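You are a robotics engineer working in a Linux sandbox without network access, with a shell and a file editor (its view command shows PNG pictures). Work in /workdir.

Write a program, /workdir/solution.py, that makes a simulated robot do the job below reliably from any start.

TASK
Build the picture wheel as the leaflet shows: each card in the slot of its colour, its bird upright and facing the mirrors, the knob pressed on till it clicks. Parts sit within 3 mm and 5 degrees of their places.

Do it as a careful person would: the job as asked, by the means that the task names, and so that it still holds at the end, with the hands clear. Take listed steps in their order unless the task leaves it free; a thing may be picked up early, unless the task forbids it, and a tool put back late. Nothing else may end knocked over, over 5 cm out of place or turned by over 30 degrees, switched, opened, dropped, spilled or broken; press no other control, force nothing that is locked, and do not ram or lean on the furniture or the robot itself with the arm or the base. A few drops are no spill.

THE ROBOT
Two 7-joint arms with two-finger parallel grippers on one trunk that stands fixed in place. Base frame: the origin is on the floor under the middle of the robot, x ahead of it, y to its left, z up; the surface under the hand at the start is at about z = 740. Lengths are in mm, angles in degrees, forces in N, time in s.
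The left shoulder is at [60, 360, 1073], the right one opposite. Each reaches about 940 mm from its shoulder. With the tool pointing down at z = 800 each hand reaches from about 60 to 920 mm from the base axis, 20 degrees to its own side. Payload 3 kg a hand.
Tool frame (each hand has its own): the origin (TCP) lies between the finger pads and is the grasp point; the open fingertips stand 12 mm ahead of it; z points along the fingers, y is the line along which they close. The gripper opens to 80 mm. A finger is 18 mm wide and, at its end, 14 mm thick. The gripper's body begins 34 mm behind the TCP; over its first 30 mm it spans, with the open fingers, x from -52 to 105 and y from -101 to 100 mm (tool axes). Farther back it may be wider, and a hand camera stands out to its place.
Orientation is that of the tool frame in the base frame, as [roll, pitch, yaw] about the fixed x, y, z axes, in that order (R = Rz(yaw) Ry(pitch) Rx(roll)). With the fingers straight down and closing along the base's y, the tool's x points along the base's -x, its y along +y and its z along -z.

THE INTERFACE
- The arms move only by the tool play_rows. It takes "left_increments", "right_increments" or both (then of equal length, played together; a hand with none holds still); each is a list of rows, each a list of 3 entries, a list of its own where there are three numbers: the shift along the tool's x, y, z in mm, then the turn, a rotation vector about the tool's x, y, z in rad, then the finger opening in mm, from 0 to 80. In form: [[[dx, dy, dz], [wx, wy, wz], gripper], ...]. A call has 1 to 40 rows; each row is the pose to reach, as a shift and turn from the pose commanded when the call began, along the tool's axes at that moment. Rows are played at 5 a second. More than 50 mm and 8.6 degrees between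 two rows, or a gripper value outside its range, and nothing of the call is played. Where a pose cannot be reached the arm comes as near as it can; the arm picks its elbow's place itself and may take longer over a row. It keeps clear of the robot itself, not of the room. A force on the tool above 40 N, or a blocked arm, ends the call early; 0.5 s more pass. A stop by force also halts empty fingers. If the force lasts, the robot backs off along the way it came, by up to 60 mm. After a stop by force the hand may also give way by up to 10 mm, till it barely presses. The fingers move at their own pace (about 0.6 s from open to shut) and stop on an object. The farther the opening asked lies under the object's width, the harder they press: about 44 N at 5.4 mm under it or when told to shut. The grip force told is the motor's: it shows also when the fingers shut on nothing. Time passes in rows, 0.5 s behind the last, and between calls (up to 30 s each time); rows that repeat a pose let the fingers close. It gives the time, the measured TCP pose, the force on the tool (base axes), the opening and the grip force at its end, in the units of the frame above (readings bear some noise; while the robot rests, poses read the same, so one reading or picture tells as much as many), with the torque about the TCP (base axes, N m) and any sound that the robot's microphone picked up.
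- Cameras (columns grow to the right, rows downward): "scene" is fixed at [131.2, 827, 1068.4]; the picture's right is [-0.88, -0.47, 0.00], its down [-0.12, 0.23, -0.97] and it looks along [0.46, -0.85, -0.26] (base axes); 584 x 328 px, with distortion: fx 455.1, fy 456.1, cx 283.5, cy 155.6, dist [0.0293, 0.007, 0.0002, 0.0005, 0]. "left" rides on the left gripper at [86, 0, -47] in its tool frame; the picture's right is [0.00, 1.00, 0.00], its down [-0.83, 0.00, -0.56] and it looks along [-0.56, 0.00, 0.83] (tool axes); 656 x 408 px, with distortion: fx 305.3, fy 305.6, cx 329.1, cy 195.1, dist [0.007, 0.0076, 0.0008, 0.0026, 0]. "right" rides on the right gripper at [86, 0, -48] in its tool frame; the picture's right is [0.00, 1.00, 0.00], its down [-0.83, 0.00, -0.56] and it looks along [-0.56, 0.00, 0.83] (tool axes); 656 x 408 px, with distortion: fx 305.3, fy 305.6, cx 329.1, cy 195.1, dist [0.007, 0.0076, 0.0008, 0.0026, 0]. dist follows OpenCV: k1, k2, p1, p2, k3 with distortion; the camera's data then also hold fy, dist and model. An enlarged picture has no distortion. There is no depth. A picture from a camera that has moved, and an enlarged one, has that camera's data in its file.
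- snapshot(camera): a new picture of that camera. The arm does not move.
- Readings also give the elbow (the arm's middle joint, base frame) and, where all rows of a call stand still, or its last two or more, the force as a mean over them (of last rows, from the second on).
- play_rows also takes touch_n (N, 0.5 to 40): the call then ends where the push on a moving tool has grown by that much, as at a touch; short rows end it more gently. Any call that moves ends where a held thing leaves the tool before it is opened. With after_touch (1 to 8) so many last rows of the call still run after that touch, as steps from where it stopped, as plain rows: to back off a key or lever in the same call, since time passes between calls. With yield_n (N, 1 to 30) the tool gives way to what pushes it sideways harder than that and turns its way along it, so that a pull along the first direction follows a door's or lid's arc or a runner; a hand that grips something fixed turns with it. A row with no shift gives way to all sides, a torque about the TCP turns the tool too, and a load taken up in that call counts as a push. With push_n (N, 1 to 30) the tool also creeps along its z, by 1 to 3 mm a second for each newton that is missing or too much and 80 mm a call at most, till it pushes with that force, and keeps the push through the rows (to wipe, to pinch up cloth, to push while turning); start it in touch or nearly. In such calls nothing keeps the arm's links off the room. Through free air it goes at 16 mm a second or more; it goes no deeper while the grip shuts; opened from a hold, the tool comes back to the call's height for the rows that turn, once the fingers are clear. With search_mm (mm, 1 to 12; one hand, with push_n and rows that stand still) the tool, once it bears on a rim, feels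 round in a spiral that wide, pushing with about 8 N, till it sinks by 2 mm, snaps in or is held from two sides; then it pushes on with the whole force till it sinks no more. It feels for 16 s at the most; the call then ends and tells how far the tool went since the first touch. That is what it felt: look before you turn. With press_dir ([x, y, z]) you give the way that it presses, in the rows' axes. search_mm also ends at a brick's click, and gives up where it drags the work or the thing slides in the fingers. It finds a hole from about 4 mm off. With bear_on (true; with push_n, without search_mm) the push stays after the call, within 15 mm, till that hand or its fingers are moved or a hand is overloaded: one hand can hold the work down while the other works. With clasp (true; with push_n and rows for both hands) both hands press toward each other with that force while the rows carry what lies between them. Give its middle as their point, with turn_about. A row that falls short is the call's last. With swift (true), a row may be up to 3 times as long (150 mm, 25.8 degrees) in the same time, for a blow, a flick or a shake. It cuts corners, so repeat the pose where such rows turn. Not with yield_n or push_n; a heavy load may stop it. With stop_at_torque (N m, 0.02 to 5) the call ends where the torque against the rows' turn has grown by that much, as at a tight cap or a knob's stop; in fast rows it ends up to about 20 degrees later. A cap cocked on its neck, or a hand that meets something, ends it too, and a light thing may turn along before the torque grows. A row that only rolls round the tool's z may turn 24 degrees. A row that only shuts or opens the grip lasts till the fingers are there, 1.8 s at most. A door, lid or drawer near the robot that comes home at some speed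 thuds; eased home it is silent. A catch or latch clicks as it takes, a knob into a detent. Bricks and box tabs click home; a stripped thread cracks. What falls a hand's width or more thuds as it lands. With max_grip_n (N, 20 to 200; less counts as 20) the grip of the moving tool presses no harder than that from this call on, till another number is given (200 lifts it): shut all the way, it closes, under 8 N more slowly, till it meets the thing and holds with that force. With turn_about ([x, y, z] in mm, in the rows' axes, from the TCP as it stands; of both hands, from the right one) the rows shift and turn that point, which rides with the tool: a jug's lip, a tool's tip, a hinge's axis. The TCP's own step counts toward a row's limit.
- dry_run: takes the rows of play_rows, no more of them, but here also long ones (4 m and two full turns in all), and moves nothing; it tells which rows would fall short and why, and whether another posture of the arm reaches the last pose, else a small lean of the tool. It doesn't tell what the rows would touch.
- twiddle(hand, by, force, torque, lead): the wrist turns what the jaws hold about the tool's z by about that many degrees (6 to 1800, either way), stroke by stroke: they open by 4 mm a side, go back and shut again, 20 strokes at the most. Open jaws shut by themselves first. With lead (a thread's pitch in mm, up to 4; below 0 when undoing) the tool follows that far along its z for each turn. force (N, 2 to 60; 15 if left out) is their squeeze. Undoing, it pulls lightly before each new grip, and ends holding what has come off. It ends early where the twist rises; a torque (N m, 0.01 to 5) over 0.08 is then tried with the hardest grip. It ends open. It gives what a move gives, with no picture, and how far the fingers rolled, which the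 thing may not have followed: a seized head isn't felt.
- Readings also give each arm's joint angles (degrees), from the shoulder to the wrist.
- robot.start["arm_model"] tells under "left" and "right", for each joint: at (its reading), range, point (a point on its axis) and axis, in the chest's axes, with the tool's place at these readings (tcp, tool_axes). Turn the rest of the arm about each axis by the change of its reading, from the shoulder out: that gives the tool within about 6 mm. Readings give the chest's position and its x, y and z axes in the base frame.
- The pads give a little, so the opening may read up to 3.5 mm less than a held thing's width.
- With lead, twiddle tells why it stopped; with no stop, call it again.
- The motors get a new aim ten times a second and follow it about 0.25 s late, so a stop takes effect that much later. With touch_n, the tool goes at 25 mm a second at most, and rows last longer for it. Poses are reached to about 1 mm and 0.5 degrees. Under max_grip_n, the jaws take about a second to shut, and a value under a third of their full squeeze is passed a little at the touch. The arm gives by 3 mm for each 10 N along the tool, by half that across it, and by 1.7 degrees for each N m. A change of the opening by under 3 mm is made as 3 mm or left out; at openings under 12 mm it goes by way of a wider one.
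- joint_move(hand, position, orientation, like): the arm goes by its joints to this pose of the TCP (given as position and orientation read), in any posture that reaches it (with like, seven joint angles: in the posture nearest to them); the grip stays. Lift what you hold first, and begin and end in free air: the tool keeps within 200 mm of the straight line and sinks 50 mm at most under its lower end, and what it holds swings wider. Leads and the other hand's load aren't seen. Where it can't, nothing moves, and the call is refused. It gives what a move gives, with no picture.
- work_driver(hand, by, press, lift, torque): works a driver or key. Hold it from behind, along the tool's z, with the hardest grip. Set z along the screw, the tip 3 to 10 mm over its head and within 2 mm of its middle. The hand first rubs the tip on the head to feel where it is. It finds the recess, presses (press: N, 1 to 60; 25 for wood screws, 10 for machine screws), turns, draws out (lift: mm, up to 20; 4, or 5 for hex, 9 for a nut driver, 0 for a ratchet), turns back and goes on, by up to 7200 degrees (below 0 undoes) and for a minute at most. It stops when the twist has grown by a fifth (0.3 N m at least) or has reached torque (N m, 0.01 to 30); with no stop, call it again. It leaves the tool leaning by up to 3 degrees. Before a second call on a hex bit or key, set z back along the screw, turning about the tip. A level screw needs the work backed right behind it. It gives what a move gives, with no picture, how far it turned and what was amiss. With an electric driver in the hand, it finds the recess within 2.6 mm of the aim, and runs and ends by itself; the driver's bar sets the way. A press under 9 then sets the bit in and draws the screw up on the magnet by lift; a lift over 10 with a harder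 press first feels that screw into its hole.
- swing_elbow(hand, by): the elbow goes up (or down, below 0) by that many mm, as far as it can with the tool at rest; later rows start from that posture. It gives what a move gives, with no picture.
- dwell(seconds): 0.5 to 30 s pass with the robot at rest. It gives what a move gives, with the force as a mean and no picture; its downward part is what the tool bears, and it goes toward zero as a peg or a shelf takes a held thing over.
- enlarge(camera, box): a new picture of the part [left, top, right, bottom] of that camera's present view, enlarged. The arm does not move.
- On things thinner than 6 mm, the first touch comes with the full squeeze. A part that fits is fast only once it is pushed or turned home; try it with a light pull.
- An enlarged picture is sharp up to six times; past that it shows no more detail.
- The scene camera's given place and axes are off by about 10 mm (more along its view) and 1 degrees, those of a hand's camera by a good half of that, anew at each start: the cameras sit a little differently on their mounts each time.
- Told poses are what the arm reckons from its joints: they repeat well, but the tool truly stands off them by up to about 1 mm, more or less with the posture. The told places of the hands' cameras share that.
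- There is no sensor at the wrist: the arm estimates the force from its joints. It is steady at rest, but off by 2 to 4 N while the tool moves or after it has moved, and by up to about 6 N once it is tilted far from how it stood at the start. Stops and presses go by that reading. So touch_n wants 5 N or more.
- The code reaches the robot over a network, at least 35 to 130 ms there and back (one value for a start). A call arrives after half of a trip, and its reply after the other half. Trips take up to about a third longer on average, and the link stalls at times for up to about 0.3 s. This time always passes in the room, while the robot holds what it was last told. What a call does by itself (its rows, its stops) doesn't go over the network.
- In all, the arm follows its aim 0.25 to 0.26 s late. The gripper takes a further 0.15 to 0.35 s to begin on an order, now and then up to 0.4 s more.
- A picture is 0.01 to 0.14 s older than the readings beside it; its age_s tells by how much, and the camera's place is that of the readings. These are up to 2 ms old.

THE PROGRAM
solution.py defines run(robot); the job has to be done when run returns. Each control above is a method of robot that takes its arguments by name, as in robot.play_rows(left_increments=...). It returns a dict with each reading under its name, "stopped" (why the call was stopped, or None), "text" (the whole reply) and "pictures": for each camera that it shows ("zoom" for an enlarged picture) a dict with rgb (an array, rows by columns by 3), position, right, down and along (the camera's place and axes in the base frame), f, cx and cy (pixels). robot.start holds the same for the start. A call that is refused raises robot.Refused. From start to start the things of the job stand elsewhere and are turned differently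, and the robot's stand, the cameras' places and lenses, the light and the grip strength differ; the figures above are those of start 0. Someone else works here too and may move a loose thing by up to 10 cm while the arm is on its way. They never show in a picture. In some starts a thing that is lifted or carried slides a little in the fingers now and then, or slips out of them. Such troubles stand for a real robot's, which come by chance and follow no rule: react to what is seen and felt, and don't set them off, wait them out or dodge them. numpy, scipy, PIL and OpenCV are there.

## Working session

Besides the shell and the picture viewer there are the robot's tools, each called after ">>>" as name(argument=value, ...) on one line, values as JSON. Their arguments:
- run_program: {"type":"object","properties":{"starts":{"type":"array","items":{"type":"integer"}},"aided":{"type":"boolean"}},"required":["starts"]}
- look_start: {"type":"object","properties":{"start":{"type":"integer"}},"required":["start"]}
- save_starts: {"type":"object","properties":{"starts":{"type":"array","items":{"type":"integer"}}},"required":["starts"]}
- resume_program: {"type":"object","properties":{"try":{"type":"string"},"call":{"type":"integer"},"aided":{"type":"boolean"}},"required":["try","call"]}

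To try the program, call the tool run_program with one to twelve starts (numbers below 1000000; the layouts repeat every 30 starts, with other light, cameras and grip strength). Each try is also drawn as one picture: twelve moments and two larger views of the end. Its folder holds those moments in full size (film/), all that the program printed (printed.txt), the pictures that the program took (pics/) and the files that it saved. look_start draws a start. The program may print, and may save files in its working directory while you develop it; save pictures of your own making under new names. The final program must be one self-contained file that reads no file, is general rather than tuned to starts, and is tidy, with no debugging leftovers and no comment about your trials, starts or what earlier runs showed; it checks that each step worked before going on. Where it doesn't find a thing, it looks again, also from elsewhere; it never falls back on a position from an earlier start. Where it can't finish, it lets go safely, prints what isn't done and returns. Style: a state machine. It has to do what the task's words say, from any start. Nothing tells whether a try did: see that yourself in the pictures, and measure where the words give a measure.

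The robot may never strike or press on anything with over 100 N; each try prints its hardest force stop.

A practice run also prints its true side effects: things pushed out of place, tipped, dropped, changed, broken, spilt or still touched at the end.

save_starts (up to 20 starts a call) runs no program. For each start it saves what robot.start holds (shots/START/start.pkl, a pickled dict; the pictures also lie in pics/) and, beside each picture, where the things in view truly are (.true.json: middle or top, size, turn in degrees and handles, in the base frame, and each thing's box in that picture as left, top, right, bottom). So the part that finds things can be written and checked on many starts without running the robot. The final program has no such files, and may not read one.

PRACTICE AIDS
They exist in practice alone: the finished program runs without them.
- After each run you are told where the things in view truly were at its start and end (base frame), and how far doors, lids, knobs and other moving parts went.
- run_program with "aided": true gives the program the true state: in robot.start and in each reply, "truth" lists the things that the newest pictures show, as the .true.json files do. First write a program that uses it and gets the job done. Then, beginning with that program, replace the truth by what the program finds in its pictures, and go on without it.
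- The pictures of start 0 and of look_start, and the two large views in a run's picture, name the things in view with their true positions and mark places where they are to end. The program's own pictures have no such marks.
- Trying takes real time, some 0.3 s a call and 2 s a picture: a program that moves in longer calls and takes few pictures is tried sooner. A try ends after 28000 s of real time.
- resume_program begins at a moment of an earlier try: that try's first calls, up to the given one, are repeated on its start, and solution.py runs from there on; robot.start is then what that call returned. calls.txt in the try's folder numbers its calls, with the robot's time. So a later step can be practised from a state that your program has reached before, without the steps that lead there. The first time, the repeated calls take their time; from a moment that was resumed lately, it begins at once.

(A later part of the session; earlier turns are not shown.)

```bash
cd /workdir && wc -l src/*.py && cat src/a_head.py src/b_models.py src/c_parts.py
```

```text
   96 src/a_head.py
   78 src/b_models.py
  111 src/c_parts.py
  253 src/d_fit.py
  160 src/e_find.py
  209 src/f_hand.py
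  153 src/g_scene.py
  728 src/h_job.py
 1788 total
"""Builds the picture wheel: bearing, platter, mirror drum, eight bird cards and the knob.

Every part is found by its colour and then measured by fitting its outline to enlarged pictures of
the hand cameras, which calibrate themselves on the foot. The left hand threads on bearing and
platter, the right hand the rest, and whichever hand is free watches from the side. A state machine
takes the leaflet's steps in order and checks each in new pictures before it goes on.
Lengths are in mm and angles in degrees; a pose is a 4 x 4 matrix in the base frame.
"""
import contextlib
import functools
import itertools

import cv2
import numpy as np
from scipy.spatial import ConvexHull
from scipy.spatial.transform import Rotation

# ---------------------------------------------------------------- geometry

X, Y, Z = np.eye(3)


def first(items):
    return items[0]


def unit(v):
    return np.asarray(v, float) / max(np.linalg.norm(v), 1e-9)


def turn(axis, degrees):
    return Rotation.from_rotvec(unit(axis) * np.radians(degrees)).as_matrix()


def pose(place=(0, 0, 0), axes=np.eye(3)):
    matrix = np.eye(4)
    matrix[:3, :3], matrix[:3, 3] = axes, place
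    return matrix


def inverse(matrix):
    return np.linalg.inv(matrix)


def carry(matrix, points):
    return np.asarray(points, float) @ matrix[:3, :3].T + matrix[:3, 3]


def shifted(matrix, by):
    return pose(matrix[:3, 3] + by, matrix[:3, :3])


def gap(a, b):
    """Distance between the origins of two poses."""
    return float(np.linalg.norm(a[:3, 3] - b[:3, 3]))


def twist(a, b):
    """Angle between the axes of two poses."""
    return float(np.degrees(Rotation.from_matrix(a[:3, :3].T @ b[:3, :3]).magnitude()))


def angle(a, b):
    return float(np.degrees(np.arccos(np.clip(unit(a) @ unit(b), -1, 1))))


def bearing_of(v):
    return float(np.degrees(np.arctan2(v[1], v[0])))


def toward(degrees):
    return turn(Z, degrees) @ X


def wrap(degrees, period=360.0):
    return (degrees + period / 2) % period - period / 2


def align(a, b):
    """The smallest rotation that takes direction a to direction b."""
    axis = np.cross(a, b)
    if np.linalg.norm(axis) < 1e-9:
        axis = np.cross(a, X if abs(unit(a)[0]) < 0.9 else Y)
    return turn(axis, angle(a, b))


def tool_axes(yaw, pitch=0.0):
    """Fingers down with the camera facing yaw; a positive pitch swings the fingers that way."""
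    return turn(Z, yaw) @ turn(Y, -pitch) @ np.diag([-1.0, 1.0, -1.0])


def yaw_of(tool):
    """The yaw that the tool has once it is swung upright the shortest way."""
    (x, y, z), across = tool[:3, 2], tool[:3, 1]
    return bearing_of(across[:2] + across[2] * np.array([x, y]) / max(1 - z, 1e-6)) - 90


# ---------------------------------------------------------------- what the parts look like

# For each colour of card, in the order of the slots: its hue, the spread of that, and the bounds of its strength.
HUES = {"red": (1, 11, 0.52, 2), "orange": (24, 10, 0.55, 2), "yellow": (47, 11, 0.55, 2), "green": (115, 28, 0.3, 2),
        "teal": (179, 22, 0.3, 2), "blue": (224, 20, 0.3, 2), "purple": (279, 22, 0.3, 2), "pink": (345, 16, 0.17, 0.76)}
COLOURS = tuple(HUES)


def logs(rgb):
    return np.log(np.asarray(rgb, np.float32) + 8)


def hue_and_strength(rgb):
    rgb = np.asarray(rgb, np.float32)
    red, green, blue = rgb[..., 0], rgb[..., 1], rgb[..., 2]
    hue = cv2.cvtColor(rgb.reshape(-1, 1, 3), cv2.COLOR_RGB2HSV)[:, 0, 0].reshape(red.shape)
    high, low = np.maximum(np.maximum(red, green), blue), np.minimum(np.minimum(red, green), blue)
    return hue, (high - low) / (high + 12)


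def cue(name, rgb):
    """A measure that is about 1 higher on the named kind of surface than round it."""
    if name in HUES:
        hue, strength = hue_and_strength(rgb)
        middle, spread, weak, strong = HUES[name]
        return np.clip(np.minimum(strength - weak, strong - strength) / 0.18, 0, 1) * np.clip(1.6 - np.abs(wrap(hue - middle)) / spread, 0, 1)
    if name in ("vivid", "pale"):
        return hue_and_strength(rgb)[1] * (4.0 if name == "vivid" else -6.0)
    log = logs(rgb)
    red, green, blue = log[..., 0], log[..., 1], log[..., 2]
    if name == "dark":
        return -(red + green + blue) * 0.8
    if name == "brass":
        return (green - blue) * 2.5
    return (red - green) * (3.5 if name == "wood" else 2.0)


class Shape:
    """A convex solid, or a one-sided flat patch, and the cue that marks its outline.

    With glancing, the outline counts only if the view does, or does not, glance along the +x side.
    """

    def __init__(self, points, mark=None, facing=None, glancing=None):
        self.points, self.mark, self.facing, self.glancing = np.asarray(points, float), mark, facing, glancing
        self.cloud = None
        self.planes = None if facing is not None else np.unique(ConvexHull(self.points).equations.round(5), axis=0)
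        self.centre = self.points.mean(axis=0)
        self.radius = np.linalg.norm(self.points - self.centre, axis=1).max()

    def moved(self, to, marked=True):
        facing = None if self.facing is None else to[:3, :3] @ self.facing
        return Shape(carry(to, self.points), self.mark if marked else None, facing)


def ring(radius, z, sides=48):
    steps = (np.arange(sides) + 0.5) * 2 * np.pi / sides
    return np.column_stack([radius * np.cos(steps), radius * np.sin(steps), np.full(sides, z)])


def lathe(*profile, sides=48):
    return np.vstack([ring(radius, z, sides) for radius, z in profile])


def octagon(*profile):
    return lathe(*[(half / np.cos(np.pi / 8), z) for half, z in profile], sides=8)


def box(xs, ys, zs):
    return np.array([(x, y, z) for x in xs for y in ys for z in zs], float)


def sphere(radius, count=300):
    z = 1 - (2 * np.arange(count) + 1) / count
    around = np.arange(count) * np.pi * (3 - np.sqrt(5))
    return radius * np.column_stack([np.sqrt(1 - z * z) * np.cos(around), np.sqrt(1 - z * z) * np.sin(around), z])


# Each part's z is its axis. Bearing and knob have their origin in the middle, the others at the foot.
# A card's x points out of its picture, the knob's hole opens toward -z, and the red slot lies at +x.
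TIP_HEIGHT, SLOT_RADIUS, DISC, SLOT_DEPTH, CARD_HEIGHT = 119.0, 70.0, 6.0, 9.0, 52.0
SEAT = {"bearing": 35.0, "platter": 40.0, "drum": 46.0, "knob": 121.0}
UNDERSIDE = {"bearing": 5.0, "knob": 11.0}
BOARD = 8.0

TIP = Shape(lathe((3, 109), (3, 118), (2, TIP_HEIGHT), sides=24), "any")
SPINDLE = [Shape(lathe((4, 30), (4, 109), sides=24), "any"), TIP]
SLOTS = [pose(axes=turn(Z, -45 * k)) @ pose((SLOT_RADIUS, 0, DISC), turn(Z, 180)) for k in range(8)]
SLOT_BLOCK = box((-6.8, 6.8), (-23.5, 23.5), (0, SLOT_DEPTH))
HOLDER = Shape(box((-5.5, 5.5), (-23.5, 23.5), (0, SLOT_DEPTH)))
MODELS = {
    "foot": [Shape(lathe((59.8, 0), (60, 1), (60, 8), (55, 11.8)), "wood"), Shape(lathe((17, 12), (17, 30)))] + SPINDLE,
    "bearing": [Shape(lathe((13.4, -5), (14, -4.4), (14, 4.4), (13.4, 5)), "brass"),
                Shape(ring(5.4, 5, 32), "any", Z), Shape(ring(5.4, -5, 32), "any", -Z)],
    "platter": [Shape(octagon((15, DISC), (15, 28))), Shape(lathe((85, 0), (85, 5), (84, DISC)), "dark")]
               + [Shape(carry(slot, SLOT_BLOCK), "vivid") for slot in SLOTS],
    "drum": [Shape(octagon((33.3, 2.5), (33.3, 46.5))), Shape(octagon((34.0, 47), (33.3, 50.5)), "dark"),
             Shape(lathe((12.9, 50.5), (12.9, 61.3), (12.2, 62)), "brass"), Shape(octagon((33.3, 0.2), (33.3, 2.3)), "any"),
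             Shape(octagon((15.6, 0.1)), "dark", -Z)],
    "knob": [Shape(sphere(11.98), "ball")],
}
for _colour in COLOURS:
    MODELS[_colour] = [Shape(box((-1.5, 1.5), (-19.9, 19.9), (0.05, CARD_HEIGHT - 0.05)), _colour, None, False),
                       Shape(box((1.6,), (-17.15, 17.15), (12.9, 49.05)), "pale", X, False),
                       Shape(box((-1.5, 1.6), (-19.9, 19.9), (CARD_HEIGHT,)), _colour, Z, True),
                       *(Shape(box((-1.5, 1.6), (y,), (0, CARD_HEIGHT)), _colour, np.sign(y) * Y, True) for y in (-20, 20))]
MIDDLE = {"foot": 59.0, "bearing": 0.0, "platter": 10.0, "drum": 45.0, "knob": 0.0, **dict.fromkeys(COLOURS, 28.0)}
EXTENT = {"foot": 75.0, "bearing": 24.0, "platter": 92.0, "drum": 52.0, "knob": 21.0, **dict.fromkeys(COLOURS, 38.0)}

PALM = [Shape(box((-23, 23), (-102, 102), (-34, -100))), Shape(box((-53, -28), (-22, 22), (-44, -90))),
        Shape(box((66, 106), (-17, 17), (-29, -68))), Shape(box((20, 75), (-10, 10), (-46, -85))),
        Shape(lathe((52, -95), (60, -260), sides=8))]


@functools.lru_cache(maxsize=64)
def fingers(opening):
    inner = opening / 2
    pad = box((-9.5, 9.5), (inner - 0.3, inner + 14), (-9, 12))
    shank = np.vstack([box((-10.5, 10.5), (inner + 6, inner + 16), (-9,)), box((-12, 12), (inner + 6, inner + 32), (-34,))])
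    return [Shape(points * (1, side, 1)) for side in (1, -1) for points in (pad, shank)]


# For each part: the height of the grasp point in its frame, and the force of the grip.
GRIPS = {"bearing": (8.5, 30), "platter": (25, 50), "drum": (46, 40), "knob": (7.0, 60), **dict.fromkeys(COLOURS, (47, 30))}
CARD_FLIPS = [pose(Z * CARD_HEIGHT / 2, axes) @ pose(-Z * CARD_HEIGHT / 2) for axes in (np.eye(3), turn(X, 180), turn(Y, 180), turn(Z, 180))]


def grips(name):
    """Ways to take a part other than the knob, as poses of the tool in its frame."""
    height = GRIPS[name][0]
    if name in COLOURS:
        for flip in CARD_FLIPS:
            yield flip @ pose(Z * height, tool_axes(-90))
            yield flip @ pose(Z * 22, turn(X, 90)) @ pose(Z * 15, tool_axes(-90))
            yield flip @ pose((-9.8, 0, 18), tool_axes(0, 90))
        return
    for end in [pose()] + [pose(Z * 50, turn(X, 180))] * (name == "drum"):
        for yaw, pitch in itertools.product(range(0, 360, 5 if name == "bearing" else 45), (0, 12, -12, 24, -24)):
            yield end @ pose(Z * (height + abs(pitch) / 8 * (name != "drum")), tool_axes(yaw, pitch))
            if name == "drum" and abs(pitch) < 20:
                yield end @ pose(Z * 13, tool_axes(yaw, 90 + pitch)) @ pose(-Z * 8)


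def span(name, hold):
    """The width of a part between the fingers, and the opening with which they go round it."""
    width = float(np.ptp(carry(hold, MODELS[name][0].points)[:, 1]))
    return width, min(80.0, width + 14)


def lean(hold):
    """How far a tool is from pointing down the axis of what it holds."""
    return angle(hold[:3, 2], -Z)


def middle_of(name, at):
    return carry(at, Z * MIDDLE[name])


def lowest(shapes, at):
    return min(carry(at, shape.points)[:, 2].min() for shape in shapes)


def cloud(shapes, at):
    """Points a few millimetres apart on the edges and faces of solid shapes."""
    parts = []
    for shape in shapes:
        if shape.planes is not None:
            if shape.cloud is None:
                corners = shape.points[ConvexHull(shape.points).simplices]
                steps = int(np.clip(np.ptp(shape.points, axis=0).max() / 4, 2, 60))
                mixes = np.array([(i, j, steps - i - j) for i in range(steps + 1) for j in range(steps + 1 - i)]) / steps
                points = np.vstack([shape.points, (mixes @ corners).reshape(-1, 3)])
                cell = max(3.0, np.ptp(shape.points, axis=0).max() / 35)
                shape.cloud = points[np.unique(np.round(points / cell), axis=0, return_index=True)[1]]
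            parts.append(shape.cloud)
    return carry(at, np.vstack(parts))


def clearance(shapes, at, points):
    """Roughly how far these solids, at a pose, stay from a cloud of points."""
    local = carry(inverse(at), points)
    least = 50.0
    for shape in shapes:
        near = local[np.all((local > shape.points.min(axis=0) - 50) & (local < shape.points.max(axis=0) + 50), axis=1)]
        if len(near) and shape.planes is not None:
            least = min(least, (near @ shape.planes[:, :3].T + shape.planes[:, 3]).max(axis=1).min())
    return least
```

```bash
cd /workdir && cat src/f_hand.py src/g_scene.py
```

```text
# ---------------------------------------------------------------- moving a hand

WRIST, APPROACH = 150.0, 35.0


class Trouble(Exception):
    """A step did not go as it should."""


class Hand:
    """One arm with its gripper and camera. All hands share one list, whose item is the last reading."""

    def __init__(self, robot, name, readings):
        self.robot, self.name, self.readings = robot, name, readings
        self.side = 1 if name == "left" else -1
        self.shoulder = np.add(robot.start["chest position"], robot.start["arm_model"][name]["point"][0])
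        picture = robot.start["pictures"][name]
        self.mount = Mount(picture, np.array(self.read("position")))
        self.lens = self.tool[:3, :3].T @ camera_axes(picture)
        self.f, self.middle = picture["f"], np.array([picture["cx"], picture["cy"]])
        self.size = np.array(picture["rgb"].shape[1::-1])
        self.opening = 80.0
        self.part, self.hold, self.hold_width = None, None, 0.0
        self.clicked = self.stuck = False

    def read(self, key):
        return self.readings[0][f"{self.name}_{key}"]

    @property
    def tool(self):
        axes = Rotation.from_euler("xyz", self.read("orientation"), degrees=True).as_matrix()
        return pose(self.read("position") + self.mount.offset, axes)

    @property
    def width(self):
        return self.read("grip_width")

    @property
    def eye(self):
        """The camera's pose in the tool frame."""
        return pose(self.lens @ self.mount.place, self.lens @ self.mount.axes)

    @property
    def load(self):
        """The pose of the part in the fingers."""
        return self.tool @ self.hold

    def shapes(self):
        """Gripper and load, in the tool frame."""
        held = [shape.moved(self.hold, False) for shape in MODELS[self.part]] if self.part else []
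        return fingers(max(self.width, self.opening)) + PALM + held

    def body(self):
        return Body(fingers(self.width) + PALM, self.tool)

    def heading(self, at):
        return bearing_of(at[:3, 3] - self.shoulder)

    def roll(self, at):
        """How far a pose turns the last joint from the middle of its range."""
        return wrap(yaw_of(at) - self.heading(at) + 45 * self.side)

    def swing(self, start, end):
        """The change of yaw between two poses, the way round that the wrist allows."""
        return self.roll(end) - self.roll(start) + self.heading(end) - self.heading(start)

    def strain(self, at):
        """By how many millimetres and degrees a pose lies outside what the arm does with ease."""
        arm = carry(at, -Z * 207) - self.shoulder
        length = np.linalg.norm(arm - 88 * unit(arm - at[:3, 2] * (arm @ at[:3, 2])))
        return max(0, 240 - length, length - 706) + max(0, abs(self.roll(at)) - WRIST)

    def note(self, reply):
        """Takes in the readings after a move; tells why that stopped, if it did."""
        self.readings[0] = reply
        self.clicked |= any(sound in str(reply.get("heard")) for sound in ("snap", "click"))
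        if self.part and self.opening == 0 and self.width < 0.5 * self.hold_width:
            part, self.part = self.part, None
            raise Trouble(f"the {part} slipped out of the fingers")
        return reply["stopped"]

    def play(self, rows, **options):
        try:
            return self.note(self.robot.play_rows(**{f"{self.name}_increments": rows}, **options))
        except self.robot.Refused as refusal:
            raise Trouble(f"a move was refused: {refusal}") from refusal

    def between(self, start, end, shares):
        """Poses on the way from start to end."""
        swing = self.swing(start, end)
        rest = Rotation.from_matrix(start[:3, :3].T @ turn(Z, -swing) @ end[:3, :3]).as_rotvec()
        return [pose(start[:3, 3] + share * (end[:3, 3] - start[:3, 3]),
                     turn(Z, share * swing) @ start[:3, :3] @ Rotation.from_rotvec(share * rest).as_matrix())
                for share in shares]

    def move(self, *targets, step=40.0, rest=0, **options):
        """Goes through the poses in straight lines, step mm a row; tells why it stopped, if it did."""
        path, last = [], self.tool
        for target in targets:
            swing = self.swing(last, target)
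            bend = twist(pose(axes=turn(Z, swing)) @ last, target)
            count = int(np.ceil(max(gap(last, target) / step, (abs(swing) + bend) / 8.0, 1e-3)))
            path += self.between(last, target, np.arange(1, count + 1) / count)
            last = target
        path += [last] * rest
        origin = self.tool
        while path:
            rows = []
            while path and len(rows) < 40 and (not rows or abs(self.swing(origin, path[0])) < 150):
                last = path.pop(0)
                change = inverse(origin) @ last
                rows.append([change[:3, 3].tolist(), Rotation.from_matrix(change[:3, :3]).as_rotvec().tolist(), self.opening])
            stopped = self.play(rows, **options)
            if stopped:
                return stopped
            origin = last
        return None

    def reach(self, *targets, within=5.0):
        """Like move, through free air: the last pose has to be reached."""
        for _ in range(2):
            stopped = self.move(*targets)
            if gap(self.tool, targets[-1]) < within and twist(self.tool, targets[-1]) < 0.6 * within:
                return
            if stopped:
                break
            targets = targets[-1:]
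        self.stuck = not stopped
        raise Trouble(f"the {self.name} hand did not get where it should")

    def elbow_astray(self):
        joints = self.read("joint angles")
        return self.stuck or abs(joints[2]) > (70 if self.part else 30) or abs(joints[4]) > 115 or joints[5] < -25

    def raise_elbow(self, at):
        """Goes to a pose in the arm's plain posture, the elbow on top, from which it creeps away as it works."""
        like = [-self.side * self.heading(at), 20, 0, 120, 0, 50, self.side * self.roll(at) - 45]
        orientation = Rotation.from_matrix(at[:3, :3]).as_euler("xyz", degrees=True)
        self.stuck = False
        with contextlib.suppress(self.robot.Refused):
            self.note(self.robot.joint_move(hand=self.name, position=(at[:3, 3] - self.mount.offset).tolist(),
                                            orientation=orientation.tolist(), like=like))

    def settle(self, target, within=0.45):
        """Takes out most of what is left between the tool and a pose."""
        for _ in range(4):
            if gap(self.tool, target) < within and twist(self.tool, target) < 0.5:
                return
            far = gap(self.tool, target) > 2 or twist(self.tool, target) > 2
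            self.move(self.between(self.tool, target, [1.0 if far else 0.7])[0], step=12)

    def lower(self, target, touch=8.0, step=4.0):
        """Goes slowly to a pose till something is met; tells how far short of the pose that left it."""
        way = unit((target - self.tool)[:3, 3])
        for _ in range(2):
            before = np.array(self.read("wrist_force"))
            stopped = self.move(target, step=step, touch_n=touch)
            left = (target - self.tool)[:3, 3] @ way
            if not stopped or left < 1.5 or np.linalg.norm(self.read("wrist_force") - before) > 0.5 * touch:
                break
        return left

    def stay(self, rows, **options):
        self.play([[[0.0] * 3, [0.0] * 3, self.opening]] * rows, **options)

    def feel_in(self, force):
        """Feels round for the hole that the load bears on, and pushes it down till it sinks no more."""
        self.stay(2, push_n=force, search_mm=3, press_dir=(self.tool[:3, :3].T @ -Z).tolist())

    def grip(self, opening, force=None):
        self.opening = float(opening)
        self.stay(2, **({"max_grip_n": force} if force else {}))

    def release(self, opening):
        self.part = None
        self.grip(min(opening, 80.0))

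    def let_go(self, back=APPROACH):
        self.release(self.width + 13)
        self.move(self.tool @ pose(-Z * back), step=12)

    def vantage(self, point, distance, yaw, pitch):
        """The tool's pose from which the camera looks straight at a point."""
        axes = tool_axes(yaw, pitch)
        return pose(point - axes @ (self.eye[:3, 3] + distance * self.eye[:3, 2]), axes)

    def look(self, point=None, radius=None, hidden=()):
        """A picture that holds a ball of this radius round a point, or else the whole view."""
        half, middle = self.size / 2, self.size / 2
        if point is not None:
            local = carry(inverse(self.tool @ self.eye), point)
            if local[2] > 20:
                slant = np.linalg.norm(local) / local[2]
                half = half * np.clip(radius * slant * self.f / local[2] / half[1], 1 / 6, 1)
                middle = np.clip(self.middle + self.f * local[:2] / local[2], half, self.size - half)
        return self.crop(middle - half, middle + half, hidden)

    def scan(self, closely, hidden):
        """The whole view and then, if asked, its four quarters."""
        yield self.look(hidden=hidden)
        for corner in itertools.product((0, 0.45), repeat=2) if closely else ():
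            yield self.crop(self.size * corner, self.size * np.add(corner, 0.55), hidden)

    def crop(self, low, high, hidden):
        corners = np.round(np.concatenate([low, high])).astype(int).tolist()
        picture = self.robot.enlarge(camera=self.name, box=corners)["pictures"]["zoom"]
        return View(picture, self.read("position"), self.mount, [Body(fingers(self.width), self.tool), *hidden])


# ---------------------------------------------------------------- what is known of the table

# For each kind of thing: the height and the radius of its patch of colour, seen from above.
PATCH = {"foot": (8, 58), "platter": (14, 58), "drum": (56, 32), "bearing": (12, 14), "knob": (15, 12),
         **dict.fromkeys(COLOURS, (40, 24))}
FALLEN = (15, 15, 15, 12, 12, 12)


class Scene:
    """The poses last measured, and what has been built so far. The foot's yaw is the platter's."""

    def __init__(self):
        self.table, self.corners, self.leaflet = 740.0, np.zeros((0, 2)), None
        self.at, self.holders, self.built = {}, {}, []
        self.wheel_shapes = list(MODELS["foot"])

    @staticmethod
    def on_foot(name):
        """A part's place in the frame of the foot."""
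        if name in COLOURS:
            return pose(Z * SEAT["platter"]) @ SLOTS[COLOURS.index(name)]
        return pose(Z * SEAT[name])

    def seat(self, name):
        return self.at["foot"] @ self.on_foot(name)

    def set_built(self, names):
        self.built = list(names)
        self.wheel_shapes = MODELS["foot"] + [shape.moved(self.on_foot(name), name == "platter" or shape.mark == "brass")
                                              for name in self.built for shape in MODELS[name]]

    def wheel(self, slack=0.0):
        """The foot with all that is built on it."""
        at = pose((*self.at["foot"][:2, 3], self.table), turn(Z, bearing_of(self.at["foot"][:3, 0])))
        return Body(self.wheel_shapes, at, (slack, slack, slack / 3, 0.15, 0.15, 2 * slack * ("platter" in self.built)))

    def shapes(self, name):
        return self.wheel_shapes if name == "foot" else MODELS[name] + [HOLDER] * (name in COLOURS)

    def bodies(self, but=None):
        found = [Body(self.shapes(name), at) for name, at in self.at.items() if name != but and name not in self.built]
        return found + [self.leaflet] * (self.leaflet is not None)

    def obstacles(self, but=None):
        bodies = self.bodies(but) + [Body([HOLDER], at) for name, at in self.holders.items() if name != but]
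        return np.vstack([cloud(body.shapes, body.pose) for body in bodies] + [np.zeros((1, 3))])

    def over_table(self, view):
        """Adds what a view shows of the table to its known corners, and marks the pixels that look onto it."""
        green, _, places = from_above(view, stain("table", view.rgb), self.table, 5.0)
        points = np.vstack([self.corners, places[cv2.morphologyEx(np.uint8(green > 0.9), cv2.MORPH_OPEN, np.ones((7, 7), np.uint8)) > 0, :2]])
        pixels = np.stack(np.meshgrid(*map(np.arange, view.size)), axis=-1)
        if len(points) < 3:
            return np.ones(pixels.shape[:2], bool)
        hull = ConvexHull(points)
        self.corners = points[hull.vertices]
        return (view.on_level(pixels, self.table)[..., :2] @ hull.equations[:, :2].T + hull.equations[:, 2]).max(axis=-1) < 3

    def lies(self, name, spot):
        """The ways in which a thing may lie near a spot, as bodies to be fitted."""
        if name == "foot":
            height, slack = 0, (12, 12, 3, 0.1, 0.1, 8)
            ways = [turn(Z, yaw) for yaw in ((0, 15, 30) if "platter" in self.built else (0,))]
        elif name == "knob":
            height, slack, ways = 16, (12, 12, 6, 0, 0, 0), [np.eye(3)]
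        elif name == "bearing":
            height, slack = 11, (12, 12, 6, 15, 15, 0)
            ways = [np.eye(3)] + [turn(toward(heading), 35) for heading in range(0, 360, 60)]
        elif name in COLOURS:
            height, slack, ways = BOARD, (15, 15, 0.7, 1, 2, 12), [turn(Z, yaw) for yaw in (172, 188)]
        else:
            tilt = 7 if name == "drum" else 2
            height, slack, ways = 5, (12, 12, 4, tilt, tilt, 10), [turn(Z, yaw) for yaw in (0, 11, 22, 34)]
        return [Body(self.shapes(name), pose((*spot[:2], self.table + height), axes), slack) for axes in ways]

    def falls(self, name, centre):
        """The ways in which a card or the drum may have fallen, with its centre at a point."""
        if name == "drum":
            ways = [turn(Z, yaw) @ turn(Y, 90) for yaw in range(0, 360, 20)] + [turn(Z, yaw) @ turn(Y, 180) for yaw in (0, 15, 30)]
        else:
            ways = [turn(Z, yaw) @ turn(Y, -90) for yaw in range(0, 360, 20)] + [turn(Z, yaw) @ turn(Y, 90) for yaw in range(0, 180, 20)]
        return [Body(MODELS[name], pose(centre, axes) @ pose(-Z * 26), FALLEN) for axes in ways]

    def recognise(self, views, name, bodies, reach):
        """The best fit of any of these bodies to the views."""
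        among = self.bodies(but=name)
        best = max((fit(views, [body], reach, among, rounds=4) for body in bodies), key=lambda body: body.quality ** 2 * body.support)
        fit(views, [best], 1.5, among, loose=0.4, rounds=4)
        if name == "platter" or (name == "foot" and "platter" in self.built):
            lift = self.on_foot("platter") if name == "foot" else pose()
            platter = Body(MODELS["platter"], best.pose @ lift)
            best.quality *= red_first(views, platter, among + [best]) > 0.3
            best.pose = platter.pose @ inverse(lift)
        return best

    def identify(self, views, name, rough, reach):
        """The thing near a rough pose, as it usually stands or else as it may have fallen."""
        usual = self.lies(name, rough[:3, 3])
        body = self.recognise(views, name, usual + [Body(usual[0].shapes, rough, usual[0].slack)], reach)
        if body.quality < 0.7 and name in COLOURS + ("drum",):
            flips = CARD_FLIPS if name in COLOURS else [pose(), pose(Z * 50, turn(X, 180))]
            ways = self.falls(name, carry(rough, Z * 26)) + [Body(MODELS[name], rough @ flip, FALLEN) for flip in flips]
            fallen = self.recognise(views, name, ways, 1.5 * reach)
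            body = fallen if fallen.quality > body.quality + 0.1 else body
        return body

    def sightings(self, view, name, fallen=False):
        """What may be the thing in a wide view, the likeliest first."""
        kind = "platter" if name == "foot" and "platter" in self.built else name
        height, radius = PATCH[kind]
        level = self.table + height + (SEAT["platter"] if kind != name else 0)
        if name in COLOURS and "platter" in self.built:
            alike = [Body([Shape(SLOT_BLOCK)], self.seat(name))] + [self.leaflet] * (self.leaflet is not None)
        else:
            alike = [body for body in self.bodies(but=name) if HOLDER not in body.shapes]
        found = []
        for spot in spots_of(view, kind, level, radius, 4, self.over_table(view) & ~covered(view, alike)):
            found.append(self.recognise([view], name, self.lies(name, spot), 16))
            if fallen and found[-1].quality < 0.7 and name in COLOURS + ("drum",):
                on_wheel = np.linalg.norm((spot - self.at["foot"][:3, 3])[:2]) < 100
                for rest in (36,) if name == "drum" else (6, 65)[:1 + on_wheel]:
                    found.append(self.recognise([view], name, self.falls(name, view.on_level(view.project(spot), self.table + rest)), 20))
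        return sorted((body for body in found if body.quality > 0.3), key=lambda body: -body.quality)

    def seated_fit(self, views, name):
        """The part as the views show it, in its place on the wheel or caught a little above it."""
        built = self.built
        self.set_built([each for each in built if each != name])
        wheel = fit(views, [self.wheel(1.5)], 4, self.bodies(but="foot") + [Body(MODELS[name], self.seat(name))], loose=0.6)
        if wheel.quality > GOOD:
            self.at["foot"] = wheel.pose
        seat = self.seat(name)
        if name in COLOURS:
            home = [Body(MODELS[name], seat @ pose(axes=turn(Y, lean)), (0.4, 0.8, 0.5, 1, 2, 1)) for lean in (0, -5, 5)]
            high = [Body(MODELS[name], shifted(seat, Z * up), (1.5, 2, 2, 4, 3, 3)) for up in (4, 9)]
        else:
            turns = [turn(Z, yaw) for yaw in {"platter": (0, 15, 30), "drum": (0, 15, 30)}.get(name, (0,))]
            tilt, spin = (0, 0) if name == "knob" else (1.5, 6)
            home = [Body(MODELS[name], seat @ pose(axes=each), (0.7, 0.7, 2, tilt, tilt, spin)) for each in turns]
            high = [Body(MODELS[name], seat @ pose(Z * up, each), (1.5, 1.5, 5, 2 * tilt, 2 * tilt, spin))
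                    for up in {"knob": (5, 10), "drum": (11, 22, 50)}.get(name, (15, 30, 45, 60, 75)) for each in turns]
        part = self.recognise(views, name, home, 3)
        if part.quality < 0.7:
            other = self.recognise(views, name, high, 6)
            part = other if other.quality > part.quality + 0.08 else part
        self.set_built(built)
        return part

    def is_seated(self, name, part):
        off = carry(inverse(self.seat(name)), part.place)
        upright = name == "knob" or angle(part.pose[:3, 2], Z) < (8 if name in COLOURS else 4)
        return part.quality > GOOD and upright and np.hypot(*off[:2]) < 2.5 and off[2] < 2.2
```

```bash
cd /workdir && sed -n 1,380p src/h_job.py
```

```text
# ---------------------------------------------------------------- the job

ORDER = ("bearing", "platter", "drum") + COLOURS + ("knob",)
LOOKOUTS = ((640, 240), (520, 0), (450, 400), (760, 420), (760, 60), (400, 180))
MOST_LEAN, UNFIT = 24.0, 45.0
# Ways in which the knob's hole may face, in the tool frame, for one handing over to make it face down.
EASY_HOLES = [turn(axis, by) @ -Z for axis in (X, -X, -Y) for by in range(0, 61, 10)]
HEADROOM = 133.0
MEETING = np.array([480.0, 0.0, 250.0])
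MOST_TRIES = 10


class Job:
    """The state machine. Each state is a method that returns the next one, or None at the end."""

    def __init__(self, robot):
        readings = [robot.start]
        self.left, self.right = Hand(robot, "left", readings), Hand(robot, "right", readings)
        self.scene = Scene()
        self.name, self.hand, self.other = "foot", self.right, self.left
        self.tries = dict.fromkeys(("foot",) + ORDER, 0)
        self.calibrated = self.hole_seen = self.in_doubt = self.wheel_lost = self.on_wheel = False
        self.reviewed = set()
        self.views, self.blocked = [], []

    def run(self, state=None):
        state = state or self.survey
        while state is not None:
            try:
                state = state()
            except Trouble as trouble:
                print(f"{self.name}: {trouble}")
                self.tries[self.name] += 1
                state = self.recover if self.tries[self.name] < MOST_TRIES else self.give_up
                if self.tries[self.name] > MOST_TRIES + 1:
                    state = self.report

    # ------------------------------------------------------------ getting about

    def partner(self, hand):
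        return self.left if hand is self.right else self.right

    def room(self, hand, poses, partner=True):
        """How far the hand, at these poses, stays from the leaflet and the other hand."""
        tall = [self.partner(hand).body()] * partner + [self.scene.leaflet] * (self.scene.leaflet is not None)
        points = np.vstack([cloud(body.shapes, body.pose) for body in tall] + [np.zeros((1, 3))])
        shapes = hand.shapes()
        return min(clearance(shapes, at, points) for at in poses)

    def raised(self, hand, at):
        return shifted(at, Z * max(0.0, self.scene.table + HEADROOM - lowest(hand.shapes(), at)))

    def travel(self, hand, target, within=5.0):
        """Up, over all that stands on the table, and down again; the other hand makes way."""
        if gap(hand.tool, target) < 12 and twist(hand.tool, target) < 8:
            return hand.reach(target, within=within)
        aloft = shifted(self.raised(hand, pose(hand.tool[:3, 3] - Z * 50, tool_axes(yaw_of(hand.tool)))), Z * 50)
        if hand.elbow_astray() and self.room(hand, [aloft]) > 35 and hand.strain(aloft) == 0:
            hand.move(self.raised(hand, hand.tool), aloft)
            hand.raise_elbow(aloft)
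        start, end, partner = self.raised(hand, hand.tool), self.raised(hand, target), self.partner(hand)
        crossing = hand.side * (end[1, 3] - partner.tool[1, 3]) < 120 and not partner.part
        if crossing or self.room(hand, [end]) < min(12 if partner.part else 25, self.room(hand, [end], False)):
            self.park(partner)
        wanted, ways = min(20, self.room(hand, [start, end]) - 2), []
        for detour in (0, 60, -60, 120, 200):
            via = self.raised(hand, shifted(hand.between(start, end, [0.5])[0], (-detour, 0.3 * abs(detour) * hand.side, 0.3 * detour)))
            on_way = hand.between(start, via, (0.35, 0.7, 1)) + hand.between(via, end, (0.3, 0.65))
            strain = max(map(hand.strain, on_way)) - max(hand.strain(start), hand.strain(end))
            ways.append((max(0, wanted - self.room(hand, on_way)) + 0.2 * max(0, strain - 10), via))
            if ways[-1][0] == 0:
                break
        return hand.reach(start, min(ways, key=first)[1], end, target, within=within)

    def park(self, hand):
        self.travel(hand, pose((450, 480 * hand.side, self.scene.table + 300), tool_axes(0)), within=40)

    def vantages(self, hand, point, yaws, distance=240, pitch=-3, thing=None):
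        """Poses that look at a point from these yaws (mirrored for the left hand), those with a free view first."""
        bodies, found = self.scene.bodies(but=thing) if thing else [], []
        for yaw in yaws:
            ways = []
            for nearer, lean in ((0, 0), (40, 0), (30, -18), (0, 18), (50, -32)):
                at = self.raised(hand, hand.vantage(point, distance - nearer, -hand.side * yaw, pitch + lean))
                if hand.strain(at) < 25 and self.room(hand, [at], False) > 15:
                    hidden = not unhidden((at @ hand.eye)[:3, 3], point[None], bodies)[0]
                    ways.append((2 * hidden + 2 * (hand.strain(at) > 0) + (self.room(hand, [at]) < 30), at))
                    if ways[-1][0] == 0:
                        break
            found += sorted(ways, key=first)[:1]
        return [at for _, at in sorted(found, key=first)]

    def look_from(self, hand, at, point, radius):
        self.travel(hand, at, within=30)
        return hand.look(point, radius, [self.partner(hand).body()])

    def view_of(self, hand, point, radius, yaws, distance=240, pitch=-3):
        """A picture of a point from the first of these yaws that has room."""
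        for at in self.vantages(hand, point, yaws, distance, pitch)[:1]:
            return self.look_from(hand, at, point if radius else None, radius)
        raise Trouble("there is no room to look")

    def take_post(self, yaw=90):
        """Brings the free hand to where it sees the wheel from the side."""
        other, tip = self.other, carry(self.scene.at["foot"], Z * TIP_HEIGHT)
        posts = [other.vantage(tip, distance, -yaw * other.side, 40) for distance in (360, 400, 440)]
        if min(gap(other.tool, post) for post in posts) > 20:
            self.travel(other, max(posts, key=lambda post: min(30, self.room(other, [self.raised(other, post)]))), within=30)

    def watch(self, point, radius, yaw=90):
        self.take_post(yaw)
        return self.other.look(point, radius, [self.hand.body()])

    # ------------------------------------------------------------ finding things

    def measure(self, hand, name, rough):
        """Looks at a thing from two sides and notes its pose; tells whether it is there."""
        point = middle_of(name, rough)
        yaws = (-5, 55, 120, -45, 180) if name in COLOURS else (0, 75, 130, -45, 180)
        extent = EXTENT["platter" if name == "foot" and "platter" in self.scene.built else name]
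        poses = self.vantages(hand, point, yaws, 240 + 40 * (extent > 60), thing=name)
        self.views = [self.look_from(hand, at, point, extent + 14) for at in poses[:2]]
        if not self.views:
            return False
        body = self.scene.identify(self.views, name, rough, 12)
        if body.quality > GOOD:
            self.scene.at[name] = body.pose
        return body.quality > GOOD

    def overlook(self, hand, point):
        return self.view_of(hand, point, None, (0, 40, 90, 140), 440, -12)

    def find(self, hand, name):
        """Measures a thing where it was seen last, or else looks all over the table for it."""
        last = self.scene.at.get(name)
        if last is not None and self.measure(hand, name, last):
            return
        if name != "foot":
            self.scene.at.pop(name, None)
        for x, y in ([] if last is None else [last[:2, 3] * (1, hand.side)]) + list(LOOKOUTS):
            yaws = np.roll((0, 40, 90, 140), -self.tries[name])
            for at in self.vantages(hand, np.array([x, y * hand.side, self.scene.table]), yaws, 440, -12)[:1]:
                self.travel(hand, at, within=30)
                seen = []
                for view in hand.scan(name in COLOURS, [self.partner(hand).body()]):
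                    seen += [body for body in self.scene.sightings(view, name, True) if hand.side * body.place[1] > -260]
                    if any(body.quality > 0.7 for body in seen):
                        break
                if any(self.measure(hand, name, body.pose) for body in sorted(seen, key=lambda body: -body.quality)[:2]):
                    return
        raise Trouble(f"the {name} is nowhere to be seen")

    def note_cards(self, view):
        """Notes the cards that a wide view shows, so that the hand keeps clear of them."""
        for colour in COLOURS:
            if colour not in self.scene.built:
                seen = self.scene.sightings(view, colour)
                if seen and seen[0].quality > GOOD:
                    self.scene.at[colour] = seen[0].pose

    # ------------------------------------------------------------ states: getting to know the table

    def survey(self):
        scene = self.scene
        overviews = {}
        for hand in (self.left, self.right):
            hand.mount.reset()
            overviews[hand] = self.overlook(hand, np.array([640, 240 * hand.side, scene.table]))
        scene.leaflet = find_leaflet(overviews.values(), scene.table)
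        scene.at.pop("foot", None)
        seen = [body for view in overviews.values() for body in scene.sightings(view, "foot")]
        if seen:
            scene.at["foot"] = max(seen, key=lambda body: body.quality).pose
        self.calibrate(self.right)
        reference = scene.at["foot"]
        self.calibrate(self.left)
        if gap(reference, scene.at["foot"]) > 5:
            raise Trouble("the two hands do not see the foot in the same place")
        self.left.mount.offset = reference[:3, 3] - scene.at["foot"][:3, 3]
        scene.at["foot"], scene.table = reference, reference[2, 3]
        scene.leaflet = find_leaflet(overviews.values(), scene.table)
        for hand, name in ((self.left, "platter"), (self.left, "bearing"), (self.right, "drum"), (self.right, "knob")):
            for body in scene.sightings(overviews[hand], name)[:1]:
                scene.at[name] = body.pose
        self.note_cards(overviews[self.right])
        self.calibrated = True
        return self.next_step

    def calibrate(self, hand):
        """Finds how the camera sits on the hand, from views of the foot from all round."""
        self.park(self.partner(hand))
        if "foot" not in self.scene.at:
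            self.find(hand, "foot")
        point = middle_of("foot", self.scene.at["foot"])
        views = []
        for yaw, pitch, distance in ((-45, 0, 270), (0, -15, 270), (50, 20, 280), (90, 40, 330), (135, -5, 260), (190, -20, 270)):
            at = self.raised(hand, hand.vantage(point, distance, -hand.side * yaw, pitch))
            if self.room(hand, [at]) > 25 and hand.strain(at) < 10:
                views.append(self.look_from(hand, at, point, EXTENT["foot"] + 15))
        foot = Body(MODELS["foot"], self.scene.at["foot"], (15, 15, 6, 0.1, 0.1, 0))
        for reach in (30, 4, 1.5):
            fit(views, [foot], reach, self.scene.bodies(but="foot"), loose=0.3, calibrate=hand.mount)
        if foot.quality < 0.75 or len(views) < 4:
            raise Trouble(f"the {hand.name} camera could not be calibrated")
        self.scene.at["foot"] = foot.pose

    def next_step(self):
        scene = self.scene
        undone = [name for name in ORDER if name not in scene.built]
        stage = undone[0] if undone else "end"
        self.hand, self.other = (self.left, self.right) if stage in ("bearing", "platter") else (self.right, self.left)
        if stage in ("knob", "end") and stage not in self.reviewed:
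            self.reviewed.add(stage)
            return self.review
        if not undone:
            return self.finish
        self.name = stage
        if self.other.side * (self.other.tool[1, 3] - scene.at["foot"][1, 3]) < 200:
            self.park(self.other)
        if self.on_wheel:
            return self.check
        if stage in COLOURS and not self.serves(bearing_of(-scene.seat(stage)[:3, 0])):
            return self.turn_wheel
        return self.locate

    # ------------------------------------------------------------ states: taking a part

    def locate(self):
        scene, name = self.scene, self.name
        if name == "drum":
            cards = [scene.at[colour][:3, 3] for colour in COLOURS if colour in scene.at]
            if 0 < len(cards) < len(COLOURS):
                point = np.median(cards, axis=0)
                self.note_cards(self.view_of(self.hand, point, 150, (0, 30, -30, 60), 340))
        self.find(self.hand, name)
        if name == "knob":
            self.seek_hole()
        return self.grasp

    def note_hole(self, view, centre):
        """Turns the knob's pose to where a view shows its hole, if it does."""
        way, plainness = find_hole(view, centre)
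        if plainness > 0.4:
            self.scene.at["knob"], self.hole_seen = pose(centre, align(-Z, way)), True
        return plainness > 0.4

    def seek_hole(self):
        centre = self.scene.at["knob"][:3, 3]
        if any(self.note_hole(view, centre) for view in self.views) or self.hole_seen:
            return
        for at in self.vantages(self.hand, centre, (190, 110, 30, -50), 260, 18, "knob"):
            view = self.look_from(self.hand, at, centre, EXTENT["knob"])
            ball = fit([view], [Body(MODELS["knob"], pose(centre), (1, 1, 1, 0, 0, 0))], 3)
            if self.note_hole(view, ball.place):
                return

    def onward(self, hand, hold):
        """How poorly a way of holding the part serves to put it on; from UNFIT on it has to change hands."""
        if lean(hold) > MOST_LEAN + 8:
            return UNFIT + 15 + inverse(hold)[2, 3] / 5
        tool = self.mounting_pose(hand, hold)
        return lean(hold) / 2 + 2 * hand.strain(shifted(tool, Z * 60)) + 20 * (abs(hand.roll(tool)) > 130)

    def grasps(self, hand):
        """Poses of the tool on the part, each with how poorly it serves the step that follows."""
        at = self.scene.at[self.name]
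        if self.name != "knob":
            yield from ((at @ grip, self.onward(hand, inverse(grip))) for grip in grips(self.name) if lean(at @ grip) < 62)
            return
        for yaw, pitch in itertools.product(range(0, 360, 5), (0, -15, -30, 12)):
            axes = tool_axes(yaw, pitch)
            if self.hole_seen:
                hole = axes.T @ -at[:3, 2]
                cost = min(1.4 * angle(hole, Z), 10 + 1.4 * angle(hole, max(EASY_HOLES, key=hole.dot)), 34) / 3
            else:
                cost = abs(pitch) / 5
            yield pose(at[:3, 3], axes) @ pose(-Z * GRIPS["knob"][0]), cost + abs(pitch) / 15

    def best_grasp(self, hand, nadir):
        """The grasp that is least awkward and keeps clearest of all else, and its cost."""
        name, scene = self.name, self.scene
        points, best = scene.obstacles(but=name), (np.inf, None)
        for tool, cost in self.grasps(hand):
            width, opening = span(name, inverse(tool) @ scene.at[name])
            jaws = fingers(round(opening))
            cost += abs(hand.roll(tool)) / 100 + 2 * hand.strain(tool) + max(0, lean(tool) - 30) / 2
            cost += 40 * sum(gap(tool, at) < 10 and abs(wrap(yaw_of(tool) - yaw_of(at), 180)) < 25 for at in self.blocked)
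            cost += 10 * max(0, scene.table + (-1 if name in COLOURS else 1) - lowest(jaws, tool))
            cost += 2 * max(0, scene.table + 19 - lowest(PALM, tool))
            if cost < best[0] and nadir is not None:
                cost += 150 * clutter(nadir, tool, width / 2 + 3, opening / 2 + 16, scene.table)
            if cost < best[0]:
                cost += 3 * max(0, 8 - min(clearance(jaws + PALM, tool @ pose(-Z * up), points) for up in (0, APPROACH)))
            best = min(best, (cost, tool), key=first)
        return best

    def take(self, hand, hold, standoff):
        """Has a last look at the part, and shuts the fingers on it so that it lies in them at hold."""
        name, scene, partner = self.name, self.scene, self.partner(hand)
        width, hand.opening = span(name, hold)
        self.travel(hand, scene.at[name] @ inverse(hold) @ pose(-Z * standoff))
        view = hand.look(middle_of(name, scene.at[name]), EXTENT[name] + 6, [partner.body()])
        if partner.part:
            slack = (1, 1, 1) + (0.5 * (name != "knob"),) * 3
        elif angle(scene.at[name][:3, 2], Z) > 20 and name != "knob":
            slack = (1, 1, 1, 0.5, 0.5, 0.5)
        else:
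            slack = (2, 0.2, 0.2, 0.2, 0.5, 0.5) if name in COLOURS else (2, 2, 0.5 + (name == "knob")) + (0.5 * (name != "knob"),) * 3
        part = fit([view], [Body(scene.shapes(name), scene.at[name], slack)], 4, scene.bodies(but=name))
        if part.quality < (0.5 if name in COLOURS else 0.8) * GOOD or gap(part.pose, scene.at[name]) > 3 + bool(partner.part):
            raise Trouble(f"the {name} is not where it was")
        tool = part.pose @ inverse(hold)
        hand.settle(tool @ pose(-Z * (APPROACH - 10)), within=0.7)
        if hand.lower(tool, step=3) > 2.5:
            self.blocked.append(tool)
            raise Trouble(f"the fingers met something on their way to the {name}")
        hand.grip(0, 20 if name in COLOURS and width > 10 else GRIPS[name][1])
        if not max(1.0, width - 5) < hand.width < width + 2.5:
            raise Trouble(f"the fingers did not close on the {name}")
        hand.part, hand.hold, hand.hold_width = name, hold, hand.width
        del scene.at[name]

    def grasp(self):
        name, scene, nadir = self.name, self.scene, None
        at = scene.at[name]
        if name in ("bearing", "knob"):
            nadir = self.view_of(self.hand, at[:3, 3], 45, (75, 120, 10, 170), 240, -30)
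        cost, tool = self.best_grasp(self.hand, nadir)
        if cost > UNFIT:
            rival = self.best_grasp(self.other, nadir)
            if rival[0] < cost - 10:
                self.hand, self.other, tool = self.other, self.hand, rival[1]
        if tool is None:
            raise Trouble(f"there is no way to take the {name}")
        if name in COLOURS:
            self.in_doubt = self.tries[name] > 0 or angle(at[:3, 2], Z) > 12
            if not self.in_doubt:
                scene.holders[name] = at
        self.take(self.hand, inverse(tool) @ at, APPROACH)
        self.hand.move(shifted(self.hand.tool, Z * 25), step=8)
        return self.consider

    # ------------------------------------------------------------ states: a part in the hand

    def refit_load(self, views, wheel=None):
        """Measures how the part lies in the fingers, and the wheel with it; tells how far either moved."""
        name, hand, scene = self.name, self.hand, self.scene
        slack = (4, 4, 4, 0, 0, 0) if name == "knob" else (3, 3, 4, 3, 3, 1.5)
        if name in COLOURS:
            slack = (np.array([(4, 0.7, 4), (0.7, 8, 0.7)]) @ np.abs(hand.hold[:3, :3])).ravel()
        among, parts = scene.bodies(but="foot") if wheel is not None else scene.bodies(), []
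        for slide in (0, 7, 14):
            parts.append(Body(MODELS[name], shifted(hand.load, slide * hand.tool[:3, 2]), slack))
            for reach in (6, 1.5):
                fit(views, parts[-1:] + [wheel] * (wheel is not None), reach, among, loose=[0.1] + [1.0] * (len(views) - 1), rounds=5)
            if parts[-1].quality > 0.7:
                break
        part = max(parts, key=lambda body: body.quality)
        if part.quality < GOOD:
            raise Trouble(f"the {name} does not lie in the fingers as it should")
        moved = gap(part.pose, hand.load)
        hand.hold = inverse(hand.tool) @ part.pose
        if wheel is not None:
            self.wheel_lost = wheel.quality < GOOD
            if self.wheel_lost:
                raise Trouble("the wheel is not where it was")
            moved = max(moved, gap(wheel.pose, scene.at["foot"]))
            scene.at["foot"] = wheel.pose
        return moved

    def consider(self):
        """Goes on to put the part on, if it is known to lie in the fingers the right way round."""
        if self.name == "knob":
            return self.inspect_knob
        if self.name in COLOURS and self.in_doubt:
            return self.inspect_card
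        return self.aim if self.onward(self.hand, self.hand.hold) < UNFIT else self.hand_over

    def show(self, pitch):
```

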